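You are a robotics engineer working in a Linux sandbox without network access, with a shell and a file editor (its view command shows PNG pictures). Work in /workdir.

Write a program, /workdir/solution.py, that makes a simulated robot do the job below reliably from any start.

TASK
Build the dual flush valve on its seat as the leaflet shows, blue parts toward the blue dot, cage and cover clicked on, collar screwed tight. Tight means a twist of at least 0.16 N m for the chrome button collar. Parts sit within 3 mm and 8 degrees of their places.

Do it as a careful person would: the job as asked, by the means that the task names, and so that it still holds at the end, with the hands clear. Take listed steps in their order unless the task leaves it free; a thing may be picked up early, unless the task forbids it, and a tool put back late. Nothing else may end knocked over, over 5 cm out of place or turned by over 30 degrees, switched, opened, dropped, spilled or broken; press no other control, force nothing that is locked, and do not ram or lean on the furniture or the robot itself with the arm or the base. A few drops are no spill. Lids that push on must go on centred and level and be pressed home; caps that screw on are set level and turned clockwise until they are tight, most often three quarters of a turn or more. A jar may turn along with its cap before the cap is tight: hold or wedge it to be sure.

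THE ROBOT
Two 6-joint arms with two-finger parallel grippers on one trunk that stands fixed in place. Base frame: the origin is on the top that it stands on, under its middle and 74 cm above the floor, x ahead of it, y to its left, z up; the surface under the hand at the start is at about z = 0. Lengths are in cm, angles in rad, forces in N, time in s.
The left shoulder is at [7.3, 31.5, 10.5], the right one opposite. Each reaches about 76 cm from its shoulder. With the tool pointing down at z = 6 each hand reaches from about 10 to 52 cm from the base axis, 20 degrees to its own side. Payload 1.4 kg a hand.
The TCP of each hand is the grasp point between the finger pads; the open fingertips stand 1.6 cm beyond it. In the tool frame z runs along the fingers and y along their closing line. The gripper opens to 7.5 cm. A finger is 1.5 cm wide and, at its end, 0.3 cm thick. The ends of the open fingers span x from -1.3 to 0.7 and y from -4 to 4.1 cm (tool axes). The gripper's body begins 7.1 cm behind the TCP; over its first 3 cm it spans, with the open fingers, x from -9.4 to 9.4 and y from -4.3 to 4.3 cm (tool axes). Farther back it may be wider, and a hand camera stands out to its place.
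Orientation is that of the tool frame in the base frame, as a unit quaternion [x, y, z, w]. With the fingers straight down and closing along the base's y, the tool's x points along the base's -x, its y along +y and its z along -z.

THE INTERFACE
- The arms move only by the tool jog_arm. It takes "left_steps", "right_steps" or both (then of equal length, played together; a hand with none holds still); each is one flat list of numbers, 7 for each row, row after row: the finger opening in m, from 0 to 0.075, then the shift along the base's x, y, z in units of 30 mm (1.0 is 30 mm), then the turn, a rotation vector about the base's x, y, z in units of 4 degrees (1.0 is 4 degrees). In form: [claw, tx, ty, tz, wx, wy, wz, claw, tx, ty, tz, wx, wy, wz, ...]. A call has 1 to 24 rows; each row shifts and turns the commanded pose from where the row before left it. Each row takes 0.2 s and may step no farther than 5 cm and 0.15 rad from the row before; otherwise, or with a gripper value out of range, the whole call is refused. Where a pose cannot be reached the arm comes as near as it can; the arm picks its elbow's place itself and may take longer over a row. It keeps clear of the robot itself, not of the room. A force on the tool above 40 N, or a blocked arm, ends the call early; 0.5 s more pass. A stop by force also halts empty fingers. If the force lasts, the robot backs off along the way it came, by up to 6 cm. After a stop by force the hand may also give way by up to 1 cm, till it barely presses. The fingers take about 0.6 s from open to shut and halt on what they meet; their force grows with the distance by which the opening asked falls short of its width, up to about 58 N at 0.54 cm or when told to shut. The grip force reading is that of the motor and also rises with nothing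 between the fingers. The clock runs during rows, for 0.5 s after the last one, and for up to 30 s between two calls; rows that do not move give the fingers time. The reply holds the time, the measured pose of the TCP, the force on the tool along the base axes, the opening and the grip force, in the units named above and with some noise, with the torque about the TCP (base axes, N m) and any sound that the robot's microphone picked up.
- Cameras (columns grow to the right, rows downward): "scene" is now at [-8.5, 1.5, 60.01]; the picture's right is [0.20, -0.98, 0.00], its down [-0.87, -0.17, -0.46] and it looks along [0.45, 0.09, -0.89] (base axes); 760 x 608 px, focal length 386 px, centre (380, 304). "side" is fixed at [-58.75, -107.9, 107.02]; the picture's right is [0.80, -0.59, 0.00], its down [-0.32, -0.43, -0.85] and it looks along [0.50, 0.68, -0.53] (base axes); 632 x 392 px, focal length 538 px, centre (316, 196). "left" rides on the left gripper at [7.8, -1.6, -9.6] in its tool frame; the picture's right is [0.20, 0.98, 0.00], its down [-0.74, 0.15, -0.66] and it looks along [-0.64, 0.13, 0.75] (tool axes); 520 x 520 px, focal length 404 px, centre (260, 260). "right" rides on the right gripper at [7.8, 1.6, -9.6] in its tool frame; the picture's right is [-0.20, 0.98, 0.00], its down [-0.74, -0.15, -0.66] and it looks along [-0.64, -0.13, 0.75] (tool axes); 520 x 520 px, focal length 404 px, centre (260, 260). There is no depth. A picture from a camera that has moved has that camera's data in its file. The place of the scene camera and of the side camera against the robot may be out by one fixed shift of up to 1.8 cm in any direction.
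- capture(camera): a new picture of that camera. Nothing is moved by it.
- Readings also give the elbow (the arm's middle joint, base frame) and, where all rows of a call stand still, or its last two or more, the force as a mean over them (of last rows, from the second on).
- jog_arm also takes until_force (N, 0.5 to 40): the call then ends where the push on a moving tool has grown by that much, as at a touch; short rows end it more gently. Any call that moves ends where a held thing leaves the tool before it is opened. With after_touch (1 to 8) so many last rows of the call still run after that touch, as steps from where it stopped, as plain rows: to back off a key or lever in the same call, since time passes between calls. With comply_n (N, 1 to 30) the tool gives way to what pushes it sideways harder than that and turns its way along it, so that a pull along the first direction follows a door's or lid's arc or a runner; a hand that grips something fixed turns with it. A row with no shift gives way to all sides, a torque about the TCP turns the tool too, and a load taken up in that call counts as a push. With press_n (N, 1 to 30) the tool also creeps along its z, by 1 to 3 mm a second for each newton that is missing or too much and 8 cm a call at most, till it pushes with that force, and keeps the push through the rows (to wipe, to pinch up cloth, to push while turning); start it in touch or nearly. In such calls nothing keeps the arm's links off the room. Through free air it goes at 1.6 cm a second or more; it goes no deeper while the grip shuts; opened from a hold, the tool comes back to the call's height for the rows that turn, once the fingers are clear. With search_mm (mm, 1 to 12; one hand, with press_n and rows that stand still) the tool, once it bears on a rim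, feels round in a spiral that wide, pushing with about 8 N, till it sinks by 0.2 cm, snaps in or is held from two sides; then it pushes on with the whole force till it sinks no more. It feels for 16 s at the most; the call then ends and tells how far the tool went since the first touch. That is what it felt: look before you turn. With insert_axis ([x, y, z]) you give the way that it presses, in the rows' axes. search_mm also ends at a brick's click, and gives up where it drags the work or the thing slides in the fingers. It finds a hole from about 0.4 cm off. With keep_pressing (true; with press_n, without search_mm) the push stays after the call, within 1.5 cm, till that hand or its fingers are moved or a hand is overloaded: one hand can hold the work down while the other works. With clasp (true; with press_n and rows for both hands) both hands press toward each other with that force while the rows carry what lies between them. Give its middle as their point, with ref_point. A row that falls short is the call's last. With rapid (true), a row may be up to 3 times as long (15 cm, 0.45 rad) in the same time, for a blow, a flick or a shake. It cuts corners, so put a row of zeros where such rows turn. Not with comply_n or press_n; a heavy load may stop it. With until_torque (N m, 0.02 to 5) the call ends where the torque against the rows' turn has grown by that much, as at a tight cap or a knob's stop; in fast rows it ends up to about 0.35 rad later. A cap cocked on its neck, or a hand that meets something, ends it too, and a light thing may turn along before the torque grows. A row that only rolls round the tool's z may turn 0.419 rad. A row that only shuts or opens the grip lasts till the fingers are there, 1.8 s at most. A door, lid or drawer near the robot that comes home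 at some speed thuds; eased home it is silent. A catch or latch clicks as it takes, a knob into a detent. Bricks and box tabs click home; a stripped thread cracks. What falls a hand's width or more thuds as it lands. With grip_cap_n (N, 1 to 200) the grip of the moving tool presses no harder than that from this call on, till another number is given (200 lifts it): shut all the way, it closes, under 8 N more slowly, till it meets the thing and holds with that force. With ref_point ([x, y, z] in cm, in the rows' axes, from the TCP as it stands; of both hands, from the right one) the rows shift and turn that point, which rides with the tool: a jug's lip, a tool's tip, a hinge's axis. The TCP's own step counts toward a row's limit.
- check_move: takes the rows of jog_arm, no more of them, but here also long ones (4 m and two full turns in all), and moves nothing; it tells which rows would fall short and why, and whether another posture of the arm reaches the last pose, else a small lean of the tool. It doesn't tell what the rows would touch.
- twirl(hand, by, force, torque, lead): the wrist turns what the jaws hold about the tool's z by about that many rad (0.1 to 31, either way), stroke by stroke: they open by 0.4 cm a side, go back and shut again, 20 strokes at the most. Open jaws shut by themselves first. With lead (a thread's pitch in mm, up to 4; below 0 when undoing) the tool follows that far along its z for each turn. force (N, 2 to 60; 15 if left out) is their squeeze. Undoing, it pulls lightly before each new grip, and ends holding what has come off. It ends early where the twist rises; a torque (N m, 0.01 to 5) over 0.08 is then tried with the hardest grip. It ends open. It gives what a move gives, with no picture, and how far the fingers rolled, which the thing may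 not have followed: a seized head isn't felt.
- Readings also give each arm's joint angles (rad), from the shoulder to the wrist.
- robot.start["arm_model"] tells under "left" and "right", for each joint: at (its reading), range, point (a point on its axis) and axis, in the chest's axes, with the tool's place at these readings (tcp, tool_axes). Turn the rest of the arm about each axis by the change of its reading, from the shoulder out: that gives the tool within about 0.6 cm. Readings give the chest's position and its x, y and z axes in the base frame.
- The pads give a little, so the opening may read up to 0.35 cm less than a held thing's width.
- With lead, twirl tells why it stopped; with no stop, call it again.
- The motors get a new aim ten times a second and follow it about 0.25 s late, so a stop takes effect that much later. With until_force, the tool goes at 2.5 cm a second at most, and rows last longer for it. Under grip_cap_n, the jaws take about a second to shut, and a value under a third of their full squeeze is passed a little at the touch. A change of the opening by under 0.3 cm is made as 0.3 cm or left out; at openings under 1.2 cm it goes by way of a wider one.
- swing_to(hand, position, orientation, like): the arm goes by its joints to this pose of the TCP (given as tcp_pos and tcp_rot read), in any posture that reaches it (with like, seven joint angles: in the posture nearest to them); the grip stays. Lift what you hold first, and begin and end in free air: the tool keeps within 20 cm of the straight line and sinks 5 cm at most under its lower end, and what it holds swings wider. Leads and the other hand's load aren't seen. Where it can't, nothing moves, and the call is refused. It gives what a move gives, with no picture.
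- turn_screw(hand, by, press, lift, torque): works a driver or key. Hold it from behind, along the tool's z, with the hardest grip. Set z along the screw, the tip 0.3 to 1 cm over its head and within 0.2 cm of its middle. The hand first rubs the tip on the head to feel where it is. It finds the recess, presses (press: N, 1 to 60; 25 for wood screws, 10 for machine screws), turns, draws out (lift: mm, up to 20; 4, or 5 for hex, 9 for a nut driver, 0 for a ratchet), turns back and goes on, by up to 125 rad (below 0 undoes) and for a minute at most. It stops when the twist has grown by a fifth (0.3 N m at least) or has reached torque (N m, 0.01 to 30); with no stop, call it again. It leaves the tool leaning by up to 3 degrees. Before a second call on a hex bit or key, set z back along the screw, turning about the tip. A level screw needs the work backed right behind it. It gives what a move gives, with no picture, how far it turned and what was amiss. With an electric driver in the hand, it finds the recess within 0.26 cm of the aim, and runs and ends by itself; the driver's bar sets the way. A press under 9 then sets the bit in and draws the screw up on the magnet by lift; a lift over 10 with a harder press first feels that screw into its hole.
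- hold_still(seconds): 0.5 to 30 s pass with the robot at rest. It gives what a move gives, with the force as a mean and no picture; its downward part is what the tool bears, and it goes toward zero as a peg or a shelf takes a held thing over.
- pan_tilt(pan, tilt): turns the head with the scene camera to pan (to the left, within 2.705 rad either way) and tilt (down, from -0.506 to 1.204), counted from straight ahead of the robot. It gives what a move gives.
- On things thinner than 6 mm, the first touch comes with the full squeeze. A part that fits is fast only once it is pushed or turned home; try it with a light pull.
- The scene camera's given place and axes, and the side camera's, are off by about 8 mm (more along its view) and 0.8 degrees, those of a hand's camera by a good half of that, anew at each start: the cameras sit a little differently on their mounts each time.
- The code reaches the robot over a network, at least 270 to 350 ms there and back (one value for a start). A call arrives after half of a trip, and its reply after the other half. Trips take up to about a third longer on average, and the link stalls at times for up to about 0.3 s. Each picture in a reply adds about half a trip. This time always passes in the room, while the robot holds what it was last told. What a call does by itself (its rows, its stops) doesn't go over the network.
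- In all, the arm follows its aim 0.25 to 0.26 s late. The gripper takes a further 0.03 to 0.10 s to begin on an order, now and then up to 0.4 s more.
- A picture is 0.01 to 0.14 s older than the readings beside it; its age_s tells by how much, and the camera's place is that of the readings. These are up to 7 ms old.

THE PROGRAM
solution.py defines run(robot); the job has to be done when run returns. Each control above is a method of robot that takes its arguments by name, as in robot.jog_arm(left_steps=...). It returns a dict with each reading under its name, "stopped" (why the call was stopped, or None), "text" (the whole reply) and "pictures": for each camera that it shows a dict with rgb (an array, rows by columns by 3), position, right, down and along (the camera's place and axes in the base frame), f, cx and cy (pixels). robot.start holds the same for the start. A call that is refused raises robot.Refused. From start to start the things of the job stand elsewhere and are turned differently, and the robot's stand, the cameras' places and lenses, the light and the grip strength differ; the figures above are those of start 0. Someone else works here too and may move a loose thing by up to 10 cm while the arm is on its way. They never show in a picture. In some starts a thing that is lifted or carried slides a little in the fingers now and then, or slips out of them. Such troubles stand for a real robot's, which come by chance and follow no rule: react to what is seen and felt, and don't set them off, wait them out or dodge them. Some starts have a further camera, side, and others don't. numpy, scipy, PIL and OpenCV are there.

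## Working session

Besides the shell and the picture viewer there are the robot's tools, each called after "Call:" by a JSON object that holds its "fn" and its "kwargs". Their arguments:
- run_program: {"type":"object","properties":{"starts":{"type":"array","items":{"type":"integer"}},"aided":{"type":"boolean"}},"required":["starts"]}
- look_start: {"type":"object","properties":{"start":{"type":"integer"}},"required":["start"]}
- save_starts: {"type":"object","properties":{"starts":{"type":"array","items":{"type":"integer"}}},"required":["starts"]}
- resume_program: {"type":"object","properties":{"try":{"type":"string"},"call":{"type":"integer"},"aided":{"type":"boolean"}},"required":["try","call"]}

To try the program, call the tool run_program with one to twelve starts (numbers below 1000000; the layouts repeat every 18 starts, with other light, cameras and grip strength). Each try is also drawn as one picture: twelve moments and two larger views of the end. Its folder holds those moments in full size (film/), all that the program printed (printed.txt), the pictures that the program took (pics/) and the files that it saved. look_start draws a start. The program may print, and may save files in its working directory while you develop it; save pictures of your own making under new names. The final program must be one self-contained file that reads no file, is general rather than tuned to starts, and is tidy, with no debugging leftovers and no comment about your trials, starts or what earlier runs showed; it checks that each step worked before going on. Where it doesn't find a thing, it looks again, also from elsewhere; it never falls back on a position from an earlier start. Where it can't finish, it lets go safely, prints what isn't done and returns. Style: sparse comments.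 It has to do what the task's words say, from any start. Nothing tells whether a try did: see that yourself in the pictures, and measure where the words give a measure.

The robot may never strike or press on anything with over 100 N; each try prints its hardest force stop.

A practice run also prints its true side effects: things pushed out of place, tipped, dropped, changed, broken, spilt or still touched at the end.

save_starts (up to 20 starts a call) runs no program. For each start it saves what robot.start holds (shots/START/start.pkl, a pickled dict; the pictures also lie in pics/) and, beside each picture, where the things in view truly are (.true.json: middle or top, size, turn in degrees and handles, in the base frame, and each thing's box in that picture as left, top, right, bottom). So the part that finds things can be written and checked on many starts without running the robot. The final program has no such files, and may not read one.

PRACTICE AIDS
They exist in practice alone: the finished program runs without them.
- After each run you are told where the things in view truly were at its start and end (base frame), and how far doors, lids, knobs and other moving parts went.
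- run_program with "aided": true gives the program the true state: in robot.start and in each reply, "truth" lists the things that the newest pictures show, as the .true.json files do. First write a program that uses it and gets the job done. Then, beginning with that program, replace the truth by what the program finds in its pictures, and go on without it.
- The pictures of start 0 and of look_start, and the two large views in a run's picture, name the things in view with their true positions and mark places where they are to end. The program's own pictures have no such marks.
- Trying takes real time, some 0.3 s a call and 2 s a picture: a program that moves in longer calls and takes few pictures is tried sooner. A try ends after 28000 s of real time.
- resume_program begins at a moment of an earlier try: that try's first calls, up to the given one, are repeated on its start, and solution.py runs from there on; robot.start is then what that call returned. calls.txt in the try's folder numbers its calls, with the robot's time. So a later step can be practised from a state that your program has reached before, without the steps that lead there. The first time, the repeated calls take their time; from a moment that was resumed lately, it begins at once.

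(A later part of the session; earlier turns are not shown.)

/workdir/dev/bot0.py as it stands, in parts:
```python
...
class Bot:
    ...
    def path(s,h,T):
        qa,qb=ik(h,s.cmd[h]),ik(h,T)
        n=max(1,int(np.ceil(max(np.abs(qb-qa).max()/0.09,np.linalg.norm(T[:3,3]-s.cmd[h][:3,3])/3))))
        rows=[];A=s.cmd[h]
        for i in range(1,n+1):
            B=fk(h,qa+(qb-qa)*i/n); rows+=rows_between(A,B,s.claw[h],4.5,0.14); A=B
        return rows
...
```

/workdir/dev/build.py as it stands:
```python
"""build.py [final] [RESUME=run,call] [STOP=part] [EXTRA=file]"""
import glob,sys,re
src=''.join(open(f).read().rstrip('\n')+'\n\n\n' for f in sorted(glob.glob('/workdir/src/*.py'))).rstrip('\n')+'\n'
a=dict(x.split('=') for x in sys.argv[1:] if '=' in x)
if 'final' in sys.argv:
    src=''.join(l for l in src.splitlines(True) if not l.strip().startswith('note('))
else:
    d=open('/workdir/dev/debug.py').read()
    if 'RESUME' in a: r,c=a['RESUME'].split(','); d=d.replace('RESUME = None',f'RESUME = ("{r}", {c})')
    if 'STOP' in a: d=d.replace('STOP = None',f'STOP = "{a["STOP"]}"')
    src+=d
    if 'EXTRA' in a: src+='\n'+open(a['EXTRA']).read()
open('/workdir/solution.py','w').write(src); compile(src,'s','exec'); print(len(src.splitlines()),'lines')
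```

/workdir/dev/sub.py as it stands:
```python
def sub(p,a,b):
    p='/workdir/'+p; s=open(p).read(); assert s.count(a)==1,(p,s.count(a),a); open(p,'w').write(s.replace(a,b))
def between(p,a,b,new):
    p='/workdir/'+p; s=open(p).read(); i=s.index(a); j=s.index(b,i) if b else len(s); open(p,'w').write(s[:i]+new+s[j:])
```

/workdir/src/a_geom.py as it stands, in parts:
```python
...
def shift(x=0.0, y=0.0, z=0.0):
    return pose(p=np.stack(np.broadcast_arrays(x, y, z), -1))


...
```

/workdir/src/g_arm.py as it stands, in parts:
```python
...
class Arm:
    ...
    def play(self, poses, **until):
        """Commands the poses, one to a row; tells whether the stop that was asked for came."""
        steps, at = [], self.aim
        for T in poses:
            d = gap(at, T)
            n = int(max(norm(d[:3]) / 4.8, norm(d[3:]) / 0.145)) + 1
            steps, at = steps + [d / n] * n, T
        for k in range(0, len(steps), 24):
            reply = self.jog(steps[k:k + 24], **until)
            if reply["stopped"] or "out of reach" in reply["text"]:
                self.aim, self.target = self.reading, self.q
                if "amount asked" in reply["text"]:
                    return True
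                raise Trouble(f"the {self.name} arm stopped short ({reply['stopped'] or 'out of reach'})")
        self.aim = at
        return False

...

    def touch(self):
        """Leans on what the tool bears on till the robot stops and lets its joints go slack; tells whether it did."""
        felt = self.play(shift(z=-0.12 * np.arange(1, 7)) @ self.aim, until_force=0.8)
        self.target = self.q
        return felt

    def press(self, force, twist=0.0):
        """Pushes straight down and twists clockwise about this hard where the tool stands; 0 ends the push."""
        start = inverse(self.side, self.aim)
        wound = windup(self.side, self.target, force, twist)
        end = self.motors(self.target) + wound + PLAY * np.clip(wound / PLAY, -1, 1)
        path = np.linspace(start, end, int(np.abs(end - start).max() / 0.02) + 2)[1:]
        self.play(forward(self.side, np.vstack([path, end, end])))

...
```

```bash
cd /workdir && cat src/i_look.py src/e_kin.py
```

```text
# ---------------------------------------------------------------- looking

class Lookout(World):
    """Finds things with the head's camera and measures them with the hands' cameras."""

    def __init__(self, robot):
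        self.leaflet = Thing("leaflet", leaflet_shape(), WHITE, 1)
        self.seat = Thing("seat", seat_shape(), WOOD, 1)
        self.stand = Thing("rod stand", stand_shape(), WOOD, 2)
        self.parts = valve_parts(self.seat)
        self.loose = [self.stand, Thing("nest", nest_shape(), WOOD, 4)] + self.parts
        super().__init__(robot, [self.leaflet, self.seat] + self.loose)
        self.head_error = None

    def built(self, *but):
        return [self.seat] + [part for part in self.parts if part.fitted and part not in but]

    def head_view(self, pan):
        self.robot.pan_tilt(pan=float(pan), tilt=1.03)
        view = View(self.robot.capture(camera="scene")["pictures"]["scene"])
        view.balls = np.vstack([POST[:-5]] + [np.vstack([robot_balls(a, a.q), base_balls(a.side)]) for a in self.arms])
        view.balls[:, 3] += 0.8
        if self.head_error is not None:
            given, bodies = view.T, self.standing()
            tie = Tie(view, spread(1.2, 0.8))
            view.T = nudge(given, self.head_error)
            turn_view(view, self.seat, bodies, 18)
            share, amount = fit([(view, self.seat)], bodies, [view], [tie], (4, 3, 2))[0][0].support()
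            if share > 0.4 and amount > 30:
                self.head_error = gap(given, view.T)
            view.T = nudge(given, self.head_error)
        return view

    def hand_view(self, arm):
        view, other = arm.picture(), self.other(arm)
        view.balls = np.vstack([robot_balls(other, other.q)[:-16], POST, base_balls(-1), base_balls(1)])
        view.screens.append((other.fingers().shape, inv(view.T) @ other.T))
        return view

    def viewpoints(self, arm, point, distances, tilts, above=80):
        """Joint angles and camera poses that show point above the fingers, with room to spare."""
        radial = np.arctan2(point[1] + 30 * arm.side, point[0] - 6)
        d, heading, tilt = (g.ravel() for g in np.meshgrid(distances, np.arange(-105, 106, 15) * DEG, np.array(tilts) * DEG))
        T = tool_pose((0, 0, 0), radial + heading, tilt)
        in_tool = move(arm.mount, np.outer(d, unit([0, -above, 404])))
        T[:, :3, 3] = point - (T[:, :3, :3] @ in_tool[..., None])[..., 0]
        q = inverse(arm.side, T)
        k = np.flatnonzero((margin(q) > 0.15) & (T[:, 2, 3] > 10.5))
        k = k[self.room(arm, q[k], 7.5) > 1.5] if len(k) else k
        return q[k], T[k] @ arm.mount

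    def views_around(self, near):
        """Ever more thorough looks over the table: from the head with the arms out of the way, then from the hands."""
        ahead = np.arctan2(near[1], near[0] + 14)
        for heading, pans in ((100, (ahead, ahead + 0.6, ahead - 0.6)), (140, (0.6, -0.6)), (20, (0.9, -0.9))):
            for arm in self.arms:
                self.park(arm, heading)
            for pan in pans:
                yield self.head_view(pan)
        spots = [np.array([x, y, 0.0]) for x in (10, 27, 44) for y in range(-60, 61, 20)]
        for spot in sorted([near * [1, 1, 0]] + spots, key=lambda p: norm(p - near)):
            arm = self.arms[int(spot[1] < 0)]
            q, _ = self.viewpoints(arm, spot, (26, 32), (-10, 0, 10, 20))
            if len(q):
                self.go(arm, q[np.abs(q[:, 4:] - (PI / 2, 0)).sum(1).argmin()])
                yield self.hand_view(arm)

    def candidates(self, view, thing, bodies, near=None):
        found = find(view, thing, bodies, near)
        if thing.name.endswith("rod") and self.stand.T is not None:
            found = [(score, T) for score, T in found if T[2, 2] < 0.5 or not self.at_stand(T)]
            give = spread((0.1, 0.1, 0.03), (2, 2, 1))
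            found += [track(view, thing.shape, self.stand.T @ shift(x, 0, 0.6), bodies, give, 3) for x in (-2.1, 2.1)]
        return sorted(found, key=lambda m: -m[0])

    def at_stand(self, T):
        return self.stand.T is not None and (np.abs(move(inv(self.stand.T), T[:3, 3])[:2]) < (4.2, 2.2)).all()

    def search(self, things, near, looks=40, sure=0.55):
        """Looks for things whose places are not known, till each is found or there is nowhere left to look from."""
        found, scores = [], {}
        for count, view in enumerate(self.views_around(near), 1):
            for thing in things:
                if scores.get(thing, 0) < sure:
                    bodies = [t for t in self.standing(thing) if scores.get(t, 1) > 0.42]
                    found += [(score, thing, T) for score, T in self.candidates(view, thing, bodies) if score > 0.25
                              and all(norm(move(T, thing.shape.middle) - p) > 2 for p in thing.not_at)]
                    scores = self.assign(things, found)
            worst = min(scores.get(thing, 0) for thing in things)
            note("search", low={t.name: round(float(scores.get(t, 0)), 2) for t in things if scores.get(t, 0) < sure})
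            if worst > (sure if count < 3 else 0.42 if count < 5 else 0.3) or count >= looks:
                break

    def assign(self, things, found):
        """Gives each thing its best place that no better match has taken."""
        scores, taken = {}, []
        for thing in things:
            thing.T = None
        for score, thing, T in sorted(found, key=lambda m: -m[0]):
            middle = move(T, thing.shape.middle)
            if thing.T is None and all(norm(middle - p) > 0.5 * (r + thing.shape.radius) or t is self.stand for t, p, r in taken):
                thing.T, thing.doubt, scores[thing] = T, 0.5, score
                taken.append((thing, middle, thing.shape.radius))
        return scores

    def survey(self):
        view = View(self.robot.start["pictures"]["scene"])
        self.leaflet.T, self.leaflet.doubt = find_leaflet(view, self.leaflet, [])[1], 1.5
        ahead = self.leaflet.T[:3, 3] - [28, 0, 0]
        self.search([self.seat], ahead, sure=0.45)
        if self.seat.T is None:
            raise Trouble("the seat was not found")
        self.calibrate()
        self.seat.doubt, self.head_error = 0.0, np.zeros(6)
        for arm in self.arms:
            self.park(arm)
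        score, T = find_leaflet(self.head_view(np.arctan2(ahead[1], 70)), self.leaflet, [self.seat])
        if score > 0.4:
            self.leaflet.T, self.leaflet.doubt = T, 0.7
        self.search(self.loose, self.seat.T[:3, 3], looks=7)
        self.robot.pan_tilt(pan=float(np.arctan2(self.seat.T[1, 3], self.seat.T[0, 3] + 14)), tilt=1.03)

    def calibrate(self):
        """Finds where the hands' cameras sit, the joints' zero errors and the seat's place, from pictures of the seat."""
        shots, mounts = [], {}
        for arm in self.arms:
            arm.jaws(7.5)
            q, _ = self.viewpoints(arm, self.seat.T[:3, 3] + UP, (23, 28, 34), (-10, 0, 10, 20, 30))
            chosen = [q[np.abs(q - np.median(q, 0)).sum(1).argmin()]]
            for _ in range(4):
                chosen.append(q[np.linalg.norm((q[:, None] - chosen) * [2, 1.5, 1.5, 1, 1.5, 0.7], axis=2).min(1).argmax()])
            views, fits = [], []
            for goal in sorted(chosen, key=lambda c: c[0]):
                self.go(arm, goal)
                views.append(self.hand_view(arm))
                fits.append(gap(arm.given_mount, mount_from_fingers(views[-1], arm.fingers().shape, arm.given_mount)))
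            mounts[arm] = nudge(arm.given_mount, np.median(fits, 0))
            shots += views
            self.park(arm)

        def model(x):
            for arm, own in zip(self.arms, x[3:].reshape(2, -1) * doubts):
                arm.zero_error, arm.mount = own[:6] + 1.7 * (1 - GEARING), pose(rot(own[6:9])) @ mounts[arm]
                foot = shift(6, -30 * arm.side)
                arm.footing = foot @ pose(rot([*own[9:11], 0]), own[11:]) @ inv(foot)
            self.seat.T = pose(rz(x[2]), (x[0], x[1], 0))
            for view in shots:
                view.T = view.arm.true_pose(view.joints) @ view.arm.mount

        def misfit(x):
            model(x)
            misses = [gap(self.seat.T, view.T @ seen) / spread(0.08, 0.2) for view, seen in sightings]
            return np.concatenate(misses + [x[3:]])

        doubts = np.r_[0.025, 0.02, 0.025, 0.04, 0.03, 0.06, 0.007, 0.007, 0.007, 0.015, 0.015, 0.4, 0.4, 0.3]
        x = np.r_[self.seat.T[:2, 3], yaw_of(self.seat.T), 0 * doubts, 0 * doubts]
        for rough in (True, False):
            model(x)
            sightings = []
            for view in shots:
                view.screens[0] = (view.screens[0][0], inv(view.arm.mount))
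                guesses = [self.seat.T] + [T for _, T in find(view, self.seat, [], self.seat.T[:3, 3])[:rough]]
                best = 0.4, None
                for T in guesses:
                    body = Body(self.seat.shape, T)
                    shift_body(view, body, [body], 40 if rough else 12)
                    edges, _ = fit([(view, body)], [body], [body], [Tie(body, spread(2, 4))], (14, 10, 6, 4, 2.5)[2 - 2 * rough:])
                    best = max(best, (edges[0].support()[0], body.T), key=lambda b: b[0])
                if best[1] is not None:
                    sightings.append((view, inv(view.T) @ best[1]))
            if any(sum(view.arm is arm for view, _ in sightings) < 2 for arm in self.arms):
                raise Trouble("the hands' cameras did not make out the seat")
            x = least_squares(misfit, x, loss="soft_l1", f_scale=2.0, x_scale=np.r_[1, 1, 0.02, np.ones(len(x) - 3)]).x
        model(x)
        for arm in self.arms:
            arm.target = arm.q
        note("calibrated", doubts=doubts, x=x, misfit=misfit(x), shots=shots, sightings=sightings)

    def inspect(self, arm, part):
        """Measures a loose part from close by; it loses its place if it is not to be seen."""
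        view, near = self.hand_view(arm), part.middle()
        if self.at_stand(part.T):
            score, T = track(view, self.stand.shape, self.stand.T, self.standing(self.stand), spread((1, 1, 0.4), (1, 1, 4)), 30)
            if score > 0.3:
                for thing in self.standing(self.stand):
                    if self.at_stand(thing.T):
                        thing.T, thing.doubt = T @ inv(self.stand.T) @ thing.T, 0.1
                self.stand.T, self.stand.doubt = T, 0.05
        bodies = self.standing(part)
        found = self.candidates(view, part, bodies, near)
        if not found or found[0][0] < 0.45:
            found.append(track(view, part.shape, part.T, bodies, spread((0.6, 0.6, 0.4), 3), 25))
        score, T = max(found, key=lambda m: m[0])
        note("inspect", part=part, score=score, T=T, view=view, bodies=bodies)
        if score < 0.33:
            part.T = None
            part.not_at.append(near)
            part.last_seen = near
            raise Trouble(f"the {part.name} is not where it was seen")
        part.T, part.doubt = part.spun_like(T, part.T), 0.1

    def watch(self, worker, point, sweep):
        """Brings the other arm's camera to look at point from the side, clear of the worker's joint angles sweep."""
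        arm = self.other(worker)
        q, cameras = self.viewpoints(arm, point, (22, 25, 28, 32, 37), (5, 15, 25, 35), above=50)
        taken = robot_balls(worker, sweep).reshape(-1, 4)
        sights = unit(point - cameras[:, :3, 3])
        own = unit(point - (worker.T @ worker.mount)[:3, 3])
        cost = (3 * (sights @ own) ** 2 + 4 * (sights[:, 2] + 0.45) ** 2 + 0.3 * np.abs(q - arm.target).max(1)
                + np.linalg.norm(point - cameras[:, :3, 3], axis=1) / 12)
        for k in np.argsort(cost)[:120]:
            line = beads(cameras[k, :3, 3], point - 3 * sights[k], 1.0, 12)
            if ball_gaps(robot_balls(arm, q[k], 7.5), taken) > 4.5 and ball_gaps(line, robot_balls(worker, worker.q)[:-16]) > 0.5:
                way = self.route(arm, q[k])
                if way is not None:
                    arm.swing(way)
                    return [arm]
        if ball_gaps(robot_balls(arm, arm.q), taken) < 4.5:
            self.park(arm)
        return []

    def valve_views(self, arms, part):
        """New pictures, with the cameras' poses fitted to what is built of the valve."""
        views = [self.hand_view(arm) for arm in arms]
        built, bodies = self.built(part), self.standing(part) + [part]
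        ties = [Tie(view, spread(0.3, 0.4)) for view in views]
        for view, tie in zip(views, ties):
            fit([(view, thing) for thing in built], bodies, [view], [tie], (8, 4))
        return views, ties, built, bodies

    def sight_held(self, arm, watchers):
        """Measures how the arm holds its part; gives the shift from the valve's frame to the frame the arm moves in."""
        part = arm.held
        part.T = arm.T @ arm.grip
        views, ties, built, bodies = self.valve_views([arm] + watchers, part)
        part.T = views[0].T @ inv(arm.mount) @ arm.grip
        ties.append(Tie(part, spread((0.4, 0.15, 0.4), (1.5, 6, 1.5)), base=views[0], handle=inv(arm.grip)))
        shift_body(views[0], part, bodies, 16)
        fit([(views[0], part)], bodies, [part], ties[-1:], (8, 5))
        edges, _ = fit([(view, thing) for view in views for thing in built + [part]], bodies, views + [part], ties, (5, 3, 2))
        tool = views[0].T @ inv(arm.mount)
        note("held", part=part, edges=edges, views=views, moved=gap(arm.grip, inv(tool) @ part.T), local=gap(tool, arm.T))
        arm.grip = inv(tool) @ part.T
        return arm.T @ inv(tool)

    def sight_placed(self, arms, part):
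        """Measures where a part that was let go sits on the valve."""
        views, ties, built, bodies = self.valve_views(arms, part)
        ties.append(Tie(part, spread(0.3, 3)))
        edges, _ = fit([(view, thing) for view in views for thing in built + [part]], bodies, views + [part], ties, (8, 5, 3, 2))
        note("placed", part=part, edges=edges, views=views)
        return arms[0].T @ inv(views[0].T @ inv(arms[0].mount))
# ---------------------------------------------------------------- kinematics

SIDE = {"left": -1, "right": 1}
LOW = np.array([-2.58, -1.536, 0.5, -1.536, 0.035, -2.06])
HIGH = np.array([3.02, 2.06, 3.054, 1.536, 3.107, 2.06])
DOWN = np.diag([-1.0, 1.0, -1.0])
UPPER_ARM, FOREARM, WRIST, HAND = 26.4, np.array([24.5, 0, 6.0]), 7.4, np.array([4.4, 0, 16.63])


def chain(side, q):
    """The tool pose, and a point on each joint's axis with its direction, for joint angles q (... x 6)."""
    q = np.moveaxis(np.asarray(q, float), -1, 0)
    A = rz(side * q[0])
    foot = np.array([6, -30 * side, 10.5]) + 0 * A[..., 0]
    shoulder = foot + 2 * A[..., 0]
    elbow = shoulder + UPPER_ARM * (A @ ry(q[1]))[..., 2]
    wrist = elbow + A @ ry(q[1] + q[2] - PI / 2) @ FOREARM
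    B = A @ ry(q[1] + q[2] + q[3] - PI)
    knuckle = wrist - WRIST * B[..., 2]
    C = B @ rx(-side * (q[4] - PI / 2))
    R = C @ rz(-side * q[5]) @ DOWN
    points = np.stack([foot, shoulder, elbow, wrist, knuckle, knuckle], -2)
    axes = np.stack([side * A[..., 2], A[..., 1], A[..., 1], A[..., 1], -side * B[..., 0], -side * C[..., 2]], -2)
    return pose(R, knuckle + R @ HAND), points, axes


def forward(side, q):
    return chain(side, q)[0]


def jacobian(side, q, point):
    _, points, axes = chain(side, q)
    return np.c_[np.cross(axes, point - points), axes].T


def inverse(side, T):
    """Joint angles for tool poses T; they lie outside the joints' ranges where T is out of reach."""
    R = T[..., :3, :3]
    w = T[..., :3, 3] - R @ HAND - [6, -30 * side, 10.5]
    heading = np.arctan2(w[..., 1], w[..., 0])
    M = rz(-heading) @ R @ DOWN
    pitch = np.arctan2(M[..., 0, 2], M[..., 2, 2])
    r, z = np.hypot(w[..., 0], w[..., 1]) - 2 + WRIST * np.sin(pitch), w[..., 2] + WRIST * np.cos(pitch)
    fore = norm(FOREARM)
    c = (r * r + z * z - UPPER_ARM ** 2 - fore ** 2) / (2 * UPPER_ARM * fore)
    bend = np.arccos(np.clip(c, -1, 1))
    q2 = np.arctan2(r, z) - np.arctan2(fore * np.sin(bend), UPPER_ARM + fore * np.cos(bend))
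    q3 = bend + np.arctan2(FOREARM[2], FOREARM[0])
    q5 = PI / 2 + side * np.arcsin(np.clip(M[..., 1, 2], -1, 1))
    q6 = -side * np.arctan2(M[..., 1, 0], M[..., 1, 1])
    return np.stack([side * heading, q2, q3, pitch + PI - q2 - q3, q5, q6], -1)


def margin(q):
    """How far the joints are from their ends, and the wrist from standing over the arm's foot."""
    fore = q[..., 1] + q[..., 2] - PI / 2
    out = 2 + UPPER_ARM * np.sin(q[..., 1]) + FOREARM[0] * np.cos(fore) + FOREARM[2] * np.sin(fore) + WRIST * np.cos(fore + q[..., 3])
    return np.minimum(np.minimum(q - LOW, HIGH - q).min(-1), (out - 4) / 20)


def tool_pose(point, heading, tilt):
    """The tool at point with level jaws, its fingers leaning by tilt from straight down toward heading."""
    return pose(rz(heading) @ ry(-np.asarray(tilt)) @ DOWN, point)


def beads(a, b, radius, n):
    """Balls (x, y, z, radius) in a row from a to b."""
    at = np.linspace(0, 1, n)[:, None]
    centres = np.asarray(a, float)[..., None, :] * (1 - at) + np.asarray(b, float)[..., None, :] * at
    return np.concatenate([centres, np.full(centres.shape[:-1] + (1,), radius)], -1)


def carry_balls(T, balls):
    centres = move(T, balls[:, :3])
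    return np.concatenate([centres, np.broadcast_to(balls[:, 3:], centres.shape[:-1] + (1,))], -1)


def arm_balls(side, q):
    """Balls that fill the arm from the shoulder to the gripper's motor."""
    T, points, axes = chain(side, q)
    _, shoulder, elbow, wrist, knuckle, _ = np.moveaxis(points, -2, 0)
    across = axes[..., 1, :]
    along = unit(wrist - elbow)
    crook = elbow + 5.5 * np.cross(along, across) + 1.5 * along
    outward = -side * axes[..., 4, :]
    return np.concatenate([beads(shoulder, elbow, np.linspace([4.5], [6.0], 7), 7), beads(crook, wrist, 4.3, 7),
                           beads(wrist + 4 * outward, knuckle + 6 * outward, 3.8, 2),
                           beads(knuckle, knuckle + 6 * T[..., :3, 2], 3.5, 3)], -2)


def palm_balls(side, width):
    """Balls that fill the gripper's body and camera, in tool axes."""
    rails = [beads((x, -3.2, -8.3), (x, 3.2, -8.3), 1.6, 4) for x in (-8.3, -5.7, -3.1, -0.5)]
    sleds = [beads((-9.2, s * (width / 2 + 1.3), -6.3), (-0.4, s * (width / 2 + 1.3), -6.3), 1.4, 5) for s in (-1, 1)]
    stalk = [beads((0.5, 0.5 * side, -11), (5, 1.2 * side, -10.5), 1.0, 3), [(8.4, 1.7 * side, -10.3, 2.2)]]
    return np.vstack(rails + sleds + stalk + [[(-8.8, 0, -11.5, 2.6)]])


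def finger_balls(width):
    """Balls that fill both fingers, in tool axes."""
    rows = []
    for z, far, back in ((1.57, -0.45, 0.3), (1.05, -1.05, 0.41), (0.4, -1.55, 0.52), (-0.3, -2.25, 0.64), (-1.1, -3.0, 0.8),
                         (-2.1, -3.9, 1.2), (-3.3, -4.95, 1.7), (-4.6, -7.6, 2.25)):
        r = back / 2
        n = int((0.72 - far - back) / (0.35 + r)) + 2
        rows += [beads((0.72 - r, s * (width / 2 + r), z), (far + r, s * (width / 2 + r), z), r, n) for s in (-1, 1)]
    return np.vstack(rows)
```

```bash
cd /workdir && cat dev/lg.sh dev/sub.py; ls runs | tail -5; cat runs/027_start0/log.txt | cut -c1-400 | tail -20; echo; cat runs/026_start0/log.txt | cut -c1-260 | head -50
```

```text
#!/bin/bash
# lg.sh run [from call]
grep -v "settle\|\] search" /workdir/runs/$1/log.txt | awk -v c=${2:-0} '{n=$1; gsub(/[][]/,"",n); if (n+0>=c || $1 !~ /^\[/) print}' | sed "s/np.float64//g; s/array//g; s/ M \[[^]]*\]//; s/, 'text': None//" | cut -c1-${3:-230}
def sub(p,a,b):
    p='/workdir/'+p; s=open(p).read(); assert s.count(a)==1,(p,s.count(a),a); open(p,'w').write(s.replace(a,b))
def between(p,a,b,new):
    p='/workdir/'+p; s=open(p).read(); i=s.index(a); j=s.index(b,i) if b else len(s); open(p,'w').write(s[:i]+new+s[j:])
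023_start0
024_start0
025_start0
026_start0
027_start0
[407]   start {}  F [-0.71  0.37 -3.57] M [-0.04 -0.02  0.03] w 5.57 
[408]    REPLY stopped in row 3 (left hand): the force on the tool changed by as much as was asked; the commanded pose now lies on the row's line, as far along as the tool got ["stopped in row 3 (left hand): the force on the tool changed by as much as was asked; the commanded pose now lies on the row's line, as far along as the tool got"]
[408] Traceback (most recent call last):
  File "solution.py", line 1968, in run
    real_run(Spy(robot))
  File "solution.py", line 1982, in real_run
    felt = arm.touch(); note("touch", arm=arm, felt=felt)
  File "solution.py", line 1137, in touch
    felt = self.play(shift(z=-0.12 * np.arange(1, 7)) @ self.aim, until_force=0.8)
  File "solution.py", line 1056, in play
    raise Trouble(f"the {self.name} arm stopped short ({reply['stopped'] or 'out of reach'})")
<run_path>.Trouble: the left arm stopped short (stopped in row 3 (left hand): the force on the tool changed by as much as was asked; the commanded pose now lies on the row's line, as far along as the tool got)
[408] end 3s

[407] range -75.0 59.99999999999999
[408]    REPLY None ['heard: pop']
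[408] turn 15.0 lag [0.6 1.1 0.2mm 0.3 0.7 0.5deg] F [ 0.3 -1.1 -0.4] M [-0.05 -0.09  0.02] None
[409]    REPLY None ['heard: snap']
[409] turn 30.0 lag [0.6 0.6 0.1mm 0.6 0.6 0.2deg] F [-3.7 -2.  -3.1] M [ 0.26 -0.49  0.04] None
[410] turn 45.0 lag [0.6 0.3 -0.2mm 0.4 0.3 -0.1deg] F [-2.7 -0.8 -2.3] M [ 0.13 -0.35  0.03] None
[411]    REPLY None ['heard: pop, pop']
[411] turn 60.0 lag [1.1 1.2 -0.0mm -0.1 1.0 0.1deg] F [-1.8 -0.2  0.1] M [ 0.1  -0.64  0.04] None
[412] turn 75.0 lag [0.7 1.6 -0.4mm 0.2 1.1 0.7deg] F [-1.5  0.8  0.6] M [-0.05 -0.06  0.05] None
[414] held collar own 0.55/211 0.59/94 base 0.52/137 0.52/67 grip [0.1 0.3 0.1mm -0.7 0.2 0.4deg] local [0.7 3.5 -0.5mm -1.0 -0.2 0.4deg]
[414]   hover collar [-0.2 -0.1 5.6mm 0.1 0.9 0.0deg]
[416]    REPLY None ['heard: snap']
[418]   back {} [1.2 -1.5 1.5mm 0.4 0.0 -0.1deg] F [-1.   1.8 -1.9] M [-0.04 -0.02  0.03] w 6.77 
[420] turn 90.0 lag [-0.6 2.4 1.6mm 0.1 0.0 0.9deg] F [ 0.2 -0.7  2.9] M [ 0.11 -0.06  0.09] None
[421] turn 105.0 lag [-0.3 2.2 1.3mm 0.2 0.1 0.8deg] F [ 1.1 -1.8  3.2] M [ 0.05 -0.13  0.11] None
[422] turn 120.0 lag [0.1 2.1 1.0mm 0.0 -0.1 0.5deg] F [ 0.7 -1.3  2.2] M [-0.04 -0.09  0.06] None
[423] turn 135.0 lag [0.3 2.3 1.0mm -0.1 -0.1 0.4deg] F [ 0.4 -1.   2.7] M [-0.05 -0.11  0.06] None
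[424] turn 150.0 lag [1.7 0.9 1.1mm 0.3 0.2 0.5deg] F [-1.7  0.7  0.8] M [-0.02 -0.21  0.1 ] None
[425] turn 165.0 lag [1.2 1.5 0.8mm -0.1 -0.1 0.4deg] F [-3.7  0.3  0.7] M [-0.02 -0.13  0.07] None
[426] turn 180.0 lag [1.1 1.7 0.5mm -0.4 -0.1 0.2deg] F [-1.4 -0.3  2.1] M [ 0.03 -0.18  0.06] None
[427] turn 195.0 lag [2.0 1.2 0.7mm -0.3 0.1 0.5deg] F [ 0.  -0.6  3.2] M [ 0.   -0.08  0.03] None
[428] turn 210.0 lag [1.4 1.2 0.6mm -0.5 0.1 0.4deg] F [-2.9 -0.6  1.8] M [-0.02 -0.15  0.04] None
[430] held collar own 0.56/204 0.59/94 base 0.51/131 0.53/68 grip [-0.4 -0.8 -0.9mm -0.4 -0.7 0.3deg] local [1.4 2.1 0.5mm -0.6 0.1 0.2deg]
[430]   hover collar [-0.2 -0.1 5.1mm -0.3 0.8 0.0deg]
[434]   back {} [0.4 -0.2 -0.4mm 0.1 0.2 -0.4deg] F [-1.2  1.8 -1.3] M [-0.04  0.01 -0.02] w 6.77 
[436] turn 225.0 lag [0.5 2.0 -0.4mm -0.2 0.2 0.9deg] F [ 0.4 -0.9  3.3] M [-0.01 -0.12  0.05] None
[437] turn 240.0 lag [0.4 2.6 -0.8mm -0.3 0.1 0.5deg] F [ 0.4 -2.8  4.3] M [ 0.09 -0.05  0.06] None
[438] turn 255.0 lag [0.6 1.9 -0.7mm -0.4 0.0 0.5deg] F [ 0.5 -2.4  3.5] M [ 0.11 -0.04  0.1 ] None
[439] turn 270.0 lag [0.6 2.1 -0.7mm -0.3 -0.0 0.5deg] F [-0.3 -0.4  1.2] M [ 0.03 -0.06  0.07] None
[440] turn 285.0 lag [1.7 0.9 -1.1mm -0.0 0.3 0.3deg] F [-3.2 -0.8  0.5] M [-0.04 -0.18  0.06] None
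[441] turn 300.0 lag [1.2 1.5 -1.1mm -0.4 -0.1 0.3deg] F [-3.6 -1.3  1.4] M [ 0.13 -0.09  0.09] None
[442] turn 315.0 lag [1.7 0.8 -1.0mm -0.3 0.2 0.4deg] F [-1.4  0.2  0.9] M [-0.01 -0.11  0.02] None
[443] turn 330.0 lag [1.4 0.4 -1.0mm -0.3 0.1 0.7deg] F [-1.2 -0.9  1.3] M [ 0.02 -0.12  0.05] None
[444] turn 345.0 lag [0.7 0.5 -1.3mm -0.2 0.2 0.4deg] F [-1.3 -0.9  3.8] M [ 0.   -0.07  0.07] None
[446] held collar own 0.56/198 0.56/92 base 0.50/128 0.49/65 grip [-0.3 -0.4 0.5mm -0.3 -0.7 0.2deg] local [1.0 2.7 0.5mm -0.6 -0.1 0.1deg]
[446]   hover collar [-0.4 -0.4 4.2mm -0.5 0.8 -0.0deg]
[450]   back {} [0.2 -0.5 -1.6mm -0.1 -0.0 0.0deg] F [-0.4  1.9 -1.3] M [-0.02 -0.01 -0.02] w 6.75 
[452] turn 360.0 lag [0.2 2.3 -1.6mm -0.4 -0.2 1.0deg] F [ 0.9 -2.5  3.4] M [ 0.05 -0.03  0.01] None
[453] turn 375.0 lag [0.2 1.7 -1.9mm -0.3 0.1 1.1deg] F [ 1.8 -1.1  1.7] M [-0.07 -0.13  0.06] None
[454] turn 390.0 lag [0.3 1.8 -2.1mm -0.4 -0.1 0.9deg] F [ 1.  -1.3  3.5] M [-0.02  0.03  0.09] None
[455] turn 405.0 lag [0.0 1.6 -1.9mm -0.4 -0.1 0.7deg] F [0.3 0.  0.3] M [-0.06  0.03  0.08] None
[456] turn 420.0 lag [0.7 0.6 -2.1mm -0.3 0.2 0.9deg] F [ 0.3 -1.8  3.5] M [-0.03 -0.04  0.09] None
[457] turn 435.0 lag [0.9 0.6 -2.4mm -0.1 0.3 0.6deg] F [-1.9  0.3  0.5] M [-0.08 -0.13  0.07] None
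[458] turn 450.0 lag [0.9 0.6 -2.6mm -0.3 0.1 0.6deg] F [-1.9  0.1  1.4] M [ 0.03 -0.02  0.06] None
[459] turn 465.0 lag [0.5 0.6 -2.6mm -0.4 0.0 0.7deg] F [-1.8 -1.1  1.5] M [0.05 0.06 0.03] None
[460] turn 480.0 lag [-0.1 0.7 -2.8mm -0.3 0.3 0.6deg] F [-1.9 -1.6  0. ] M [ 0.07 -0.03  0.08] None
[462] held collar own 0.54/208 0.58/93 base 0.51/124 0.50/65 grip [0.9 -1.0 0.6mm -0.6 -0.5 0.4deg] local [0.3 2.9 0.3mm -0.7 -0.1 0.1deg]
[462]   hover collar [-0.3 -0.1 3.5mm -0.4 0.4 -0.0deg]
[466]   back {} [-0.3 -0.4 -1.3mm 0.2 -0.0 -0.0deg] F [-0.4  2.  -1.3] M [-0.04  0.01 -0.01] w 6.78 
[468] turn 495.0 lag [-1.4 3.0 -2.0mm -0.3 0.1 0.8deg] F [ 0.4 -0.6  0.5] M [0.09 0.   0.13] None
```

```bash
cd /workdir && cat > /tmp/e.py <<'EOF'
import sys; sys.path.insert(0,'/workdir/dev')
from sub import *
sub('src/g_arm.py','if "amount asked" in reply["text"]:','if "asked" in (reply["stopped"] or ""):')
between('src/g_arm.py','    def touch(self):','    def press(','''    def touch(self):
        """Leans on what the tool bears on till the robot stops, which ends its push; tells whether it did."""
        aim = self.aim
        felt = self.play(shift(z=-0.12 * np.arange(1, 7)) @ aim, until_force=0.8)
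        self.aim, self.target = shift(z=self.aim[2, 3] - aim[2, 3]) @ aim, self.q
        return felt

''')
EOF
python3 /tmp/e.py && python3 dev/build.py RESUME=025_start0,407 EXTRA=/tmp/x1.py
```

```text
2008 lines
```

Call:
{"fn": "resume_program", "kwargs": {"try": "025_start0", "call": 407}}

```text
start 0: the program ran to its end; ended at 951 s after 45 calls; force stops 0; side effects: valve collar is still touched; picture: runs/028_start0/film.png
truly, at the start (base frame, cm): red valve washer middle [21.2, 47.9, 0.5], turned -165.0 degrees; grey lift tube middle [39.7, 27.7, 3.9], turned 123.0 degrees; blue float middle [15.9, 6.0, 2.1], turned -40.0 degrees; green float middle [14.7, 19.5, 1.3], turned 11.0 degrees; blue push rod middle [22.3, -4.6, 2.5], turned -90.0 degrees; blue dotted button middle [20.5, 39.5, 1.1], turned 121.0 degrees; green push rod middle [22.3, -8.8, 2.5], turned -90.0 degrees; green dotted button middle [31.3, -0.9, 1.1], turned 161.0 degrees; valve cage middle [47.7, -20.1, 3.1], turned -129.0 degrees; grey valve cover middle [38.1, 49.5, 1.2], turned -151.0 degrees; chrome button collar middle [3.4, 10.0, 1.7], turned 144.0 degrees
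truly, at the end (base frame, cm): red valve washer middle [28.4, 16.7, 2.9], turned 121.0 degrees; grey lift tube middle [28.4, 16.7, 6.7], turned 93.0 degrees; blue float middle [28.7, 21.4, 8.2], turned -50.0 degrees; green float middle [29.0, 11.4, 7.4], turned -59.0 degrees; blue push rod middle [28.8, 17.4, 14.7], turned -79.0 degrees; blue dotted button middle [20.5, 39.5, 1.1], turned 121.0 degrees; green push rod middle [28.9, 15.4, 14.7], turned -79.0 degrees; green dotted button middle [31.3, -0.9, 1.1], turned 161.0 degrees; valve cage middle [28.9, 16.4, 8.3], turned -88.0 degrees; grey valve cover middle [28.9, 16.4, 13.1], turned 92.0 degrees; chrome button collar middle [28.9, 16.4, 15.1], turned -169.0 degrees; valve leaflet middle [57.9, 24.6, 13.3], turned -89.0 degrees
```

```bash
cd /workdir && cat runs/028_start0/log.txt | cut -c1-260
```

```text
[407]   start {}  F [-0.71  0.37 -3.57] M [-0.04 -0.02  0.03] w 5.57 
[408]    REPLY stopped in row 4 (left hand): the force on the tool changed by as much as was asked; the commanded pose now lies on the row's line, as far along as the tool got ["stopped in row 4 (left hand): the force on the tool changed by as much as was aske
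[408]   touch {'felt': True}  F [-0.2  0.1  0.7] M [ 0.01  0.   -0.02] w 5.57 ["stopped in row 4 (left hand): the force on the tool changed by as much as was asked; the commanded pose now lies on the row's line, as far along as the tool got"]
[409]   press {} [-1.2 1.3 -1.7mm 0.5 0.5 -0.0deg] F [-0.19 -1.13 12.39] M [ 0.1  -0.07 -0.02] w 5.57 
[410]   turn {'st': False} [0.6 0.0 0.0mm -0.3 0.1 0.1deg] F [-1.5 -0.3  9.8] M [ 0.18 -0.24  0.05] w 5.57 
[411]   turn {'st': False} [0.8 0.1 -0.1mm -0.2 -0.0 -0.3deg] F [-2.4 -1.   8.9] M [ 0.09 -0.39  0.06] w 5.57 
[412]   turn {'st': False} [0.2 -0.1 -0.1mm -0.2 0.4 -0.6deg] F [-3.6 -1.8  9.6] M [ 0.13 -0.46  0.06] w 5.57 
[413]   turn {'st': False} [0.2 -0.1 -0.2mm -0.4 0.3 0.1deg] F [-2.2 -1.3  9.5] M [ 0.   -0.2   0.05] w 5.58 
[414]   eased {} [0.4 -1.1 1.0mm -0.6 -0.1 -0.6deg] F [-2.16 -1.82 -0.29] M [ 0.09 -0.41  0.05] w 5.57 
[415]   wrench {'F': array([1., 0., 0.])} [0.8 -1.2 1.0mm -0.5 -0.2 -0.5deg] F [-3.55 -1.19 -0.96] M [ 0.04 -0.34  0.  ] w 5.58 
[416]   wrench {'F': array([2., 0., 0.])} [1.1 -1.3 0.9mm -0.5 -0.3 -0.4deg] F [-6.19  0.19 -1.77] M [ 0.04 -0.42 -0.02] w 5.57 
[417]   wrench {'F': array([3., 0., 0.])} [1.5 -1.2 0.9mm -0.5 -0.3 -0.5deg] F [-7.06 -0.68 -1.93] M [ 0.03 -0.3  -0.01] w 5.58 
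[418]    REPLY None ['heard: pop']
[418]   wrench {'F': array([4., 0., 0.])} [2.3 -0.8 1.3mm -0.5 -0.4 -0.2deg] F [-5.03 -0.16 -1.38] M [-0.02  0.38 -0.09] w 5.58 ['heard: pop']
[419]   wrench {'F': array([0., 0., 0.])} [0.5 -0.8 1.2mm -0.6 0.2 -0.2deg] F [ 0.37 -0.69  0.07] M [-0.03 -0.01  0.03] w 5.58 
[420]   wrench {'F': array([  0,   0, -10])} [0.2 -0.0 -0.1mm -0.1 0.3 -0.4deg] F [-0.04 -0.99 11.16] M [-0.04 -0.29  0.01] w 5.58 
[421]   wrench {'F': array([  0,   0, -20])} [-1.2 0.4 -1.6mm 0.1 0.6 -0.5deg] F [-0.66 -0.85 18.96] M [-0.06 -0.41  0.03] w 5.58 
[422]   wrench {'F': array([  0,   0, -28])} [-2.2 1.2 -5.7mm 0.4 1.3 -0.4deg] F [-0.53 -1.1  23.46] M [-0.17 -0.3  -0.02] w 5.57 
[423]   wrench {'F': array([0., 0., 0.])} [0.2 -1.0 0.7mm -1.0 -0.0 -0.5deg] F [-0.1   0.18  1.07] M [ 0.02 -0.06  0.  ] w 5.57 
[424]   wrench {'F': array([0., 1., 0.])} [0.5 0.2 0.9mm -0.7 -0.2 -0.1deg] F [-0.49 -1.7   1.38] M [-0.02 -0.07 -0.05] w 5.57 
[425]   wrench {'F': array([0., 2., 0.])} [0.8 1.2 0.6mm -0.4 -0.1 -0.0deg] F [-0.92 -0.98  0.51] M [-0.15 -0.04 -0.05] w 5.57 
[426]   wrench {'F': array([0., 3., 0.])} [0.8 2.3 0.6mm -0.5 -0.0 0.1deg] F [-1.43 -2.04 -0.52] M [-0.17 -0.05 -0.06] w 5.57 
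[427]   wrench {'F': array([0., 4., 0.])} [0.9 2.8 0.7mm -0.5 0.0 0.3deg] F [ 0.66 -3.8   2.04] M [-0.13 -0.03 -0.02] w 5.57 
[428]   wrench {'F': array([0., 5., 0.])} [0.5 3.1 0.7mm -0.4 0.2 0.2deg] F [ 0.24 -3.76  1.57] M [-0.16  0.   -0.03] w 5.57 
[429]   wrench {'F': array([0., 6., 0.])} [0.3 3.4 0.8mm -0.4 0.2 0.2deg] F [-0.3  -3.84  1.66] M [-0.22 -0.05 -0.05] w 5.57 
[430]   wrench {'F': array([0., 8., 0.])} [-0.2 7.4 2.4mm 0.7 0.1 0.8deg] F [-0.29 -4.94  4.48] M [-0.22 -0.01 -0.08] w 5.57 
[431]   wrench {'F': array([0., 0., 0.])} [-0.2 1.5 3.4mm -0.3 -0.0 0.3deg] F [0.66 0.72 1.94] M [0.12 0.07 0.  ] w 5.57 
[432]   wrench {'F': array([  0,   0, -10])} [0.3 2.3 0.8mm 0.3 0.0 -0.0deg] F [-0.88 -0.82 10.97] M [ 0.16 -0.21  0.03] w 5.57 
[433]   wrench {'F': array([  0,   0, -20])} [-0.1 2.3 -1.3mm 0.6 0.5 -0.3deg] F [ 0.09 -1.19 20.  ] M [ 0.06 -0.08 -0.02] w 5.57 
[434]   wrench {'F': array([  0,   0, -28])} [-1.3 2.6 -5.3mm 0.9 1.1 -0.3deg] F [ 0.98 -1.63 24.85] M [-0.06 -0.14 -0.05] w 5.57 
[435]   wrench {'F': array([0., 0., 0.])} [1.1 -1.1 2.2mm -0.9 -0.2 -0.4deg] F [0.21 0.57 2.57] M [ 0.02 -0.1   0.  ] w 5.57 
[436]   wrench {'F': array([0., 0., 1.])} [1.5 -1.2 2.4mm -0.8 -0.3 -0.1deg] F [ 0.13 -0.18  0.72] M [-0.03 -0.04 -0.05] w 5.57 
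[437]   wrench {'F': array([0., 0., 2.])} [1.2 -1.2 2.7mm -0.9 -0.4 -0.2deg] F [ 0.96  0.17 -0.82] M [ 0.02  0.06 -0.04] w 5.57 
[438]   wrench {'F': array([0., 0., 3.])} [1.6 -0.9 3.0mm -1.0 -0.4 -0.1deg] F [-1.49  0.45 -3.39] M [ 0.04  0.08 -0.04] w 5.57 
[439]   wrench {'F': array([0., 0., 4.])} [1.6 -1.1 3.2mm -1.0 -0.4 -0.1deg] F [-1.51  0.22 -3.2 ] M [ 0.06  0.08 -0.06] w 5.57 
[440]   wrench {'F': array([0., 0., 5.])} [1.4 -1.7 4.8mm -1.1 -0.5 0.0deg] F [-0.31  0.55 -2.96] M [ 0.05  0.05 -0.04] w 5.57 
[441]   wrench {'F': array([0., 0., 6.])} [1.2 -2.7 6.0mm -1.6 -0.6 0.2deg] F [-0.14  0.45 -2.46] M [0.03 0.05 0.01] w 5.57 
[442]   wrench {'F': array([0., 0., 8.])} [2.2 -3.8 9.6mm -2.1 -1.3 0.1deg] F [ 0.46  0.19 -2.18] M [0.05 0.07 0.02] w 5.57 
[443]   wrench {'F': array([ 0.,  0., 10.])} [4.4 -5.8 13.7mm -2.7 -2.2 0.0deg] F [-0.54  0.33 -3.06] M [0.06 0.04 0.05] w 5.57 
[444]   wrench {'F': array([ 0.,  0., 12.])} [4.1 -6.2 16.0mm -2.9 -2.5 0.0deg] F [-1.06  0.87 -3.04] M [ 0.13  0.1  -0.01] w 5.57 
[445]   wrench {'F': array([ 0.,  0., 15.])} [4.4 -6.6 19.8mm -3.3 -3.0 0.3deg] F [-0.78  0.93 -2.34] M [ 0.17  0.13 -0.01] w 5.57 
[446]   wrench {'F': array([ 0.,  0., 18.])} [4.3 -7.7 25.2mm -3.9 -3.9 0.3deg] F [-1.76  1.4  -2.76] M [ 0.19  0.16 -0.02] w 5.57 
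[447]   wrench {'F': array([ 0.,  0., 22.])} [11.0 -14.6 35.3mm -6.3 -6.4 -0.2deg] F [ 0.13  0.82 -1.55] M [0.1  0.08 0.01] w 5.57 
[448]   wrench {'F': array([0., 0., 0.])} [9.0 -6.8 15.5mm -3.0 -3.0 0.1deg] F [-0.02 -0.55  8.38] M [0.11 0.15 0.01] w 5.57 
[449]   wrench {'F': array([  0,   0, -10])} [8.7 -7.4 13.2mm -2.9 -3.0 -0.1deg] F [ 1.24 -1.09 17.67] M [0.06 0.29 0.  ] w 5.57 
[450]   wrench {'F': array([  0,   0, -20])} [4.6 -3.6 -0.0mm -1.3 -0.2 -0.1deg] F [-0.08 -0.42 20.1 ] M [-0.15 -0.16  0.06] w 5.57 
[451]   wrench {'F': array([  0,   0, -28])} [3.5 -2.9 -3.0mm -0.9 0.4 0.0deg] F [ 0.69 -0.82 25.92] M [-0.17 -0.19  0.02] w 5.57 
[452]   wrench {'F': array([0., 0., 0.])} [5.3 -5.7 3.7mm -2.0 -1.1 -0.2deg] F [-0.65  0.39  1.43] M [-0.04 -0.04 -0.04] w 5.57 
[452] end 75s
```

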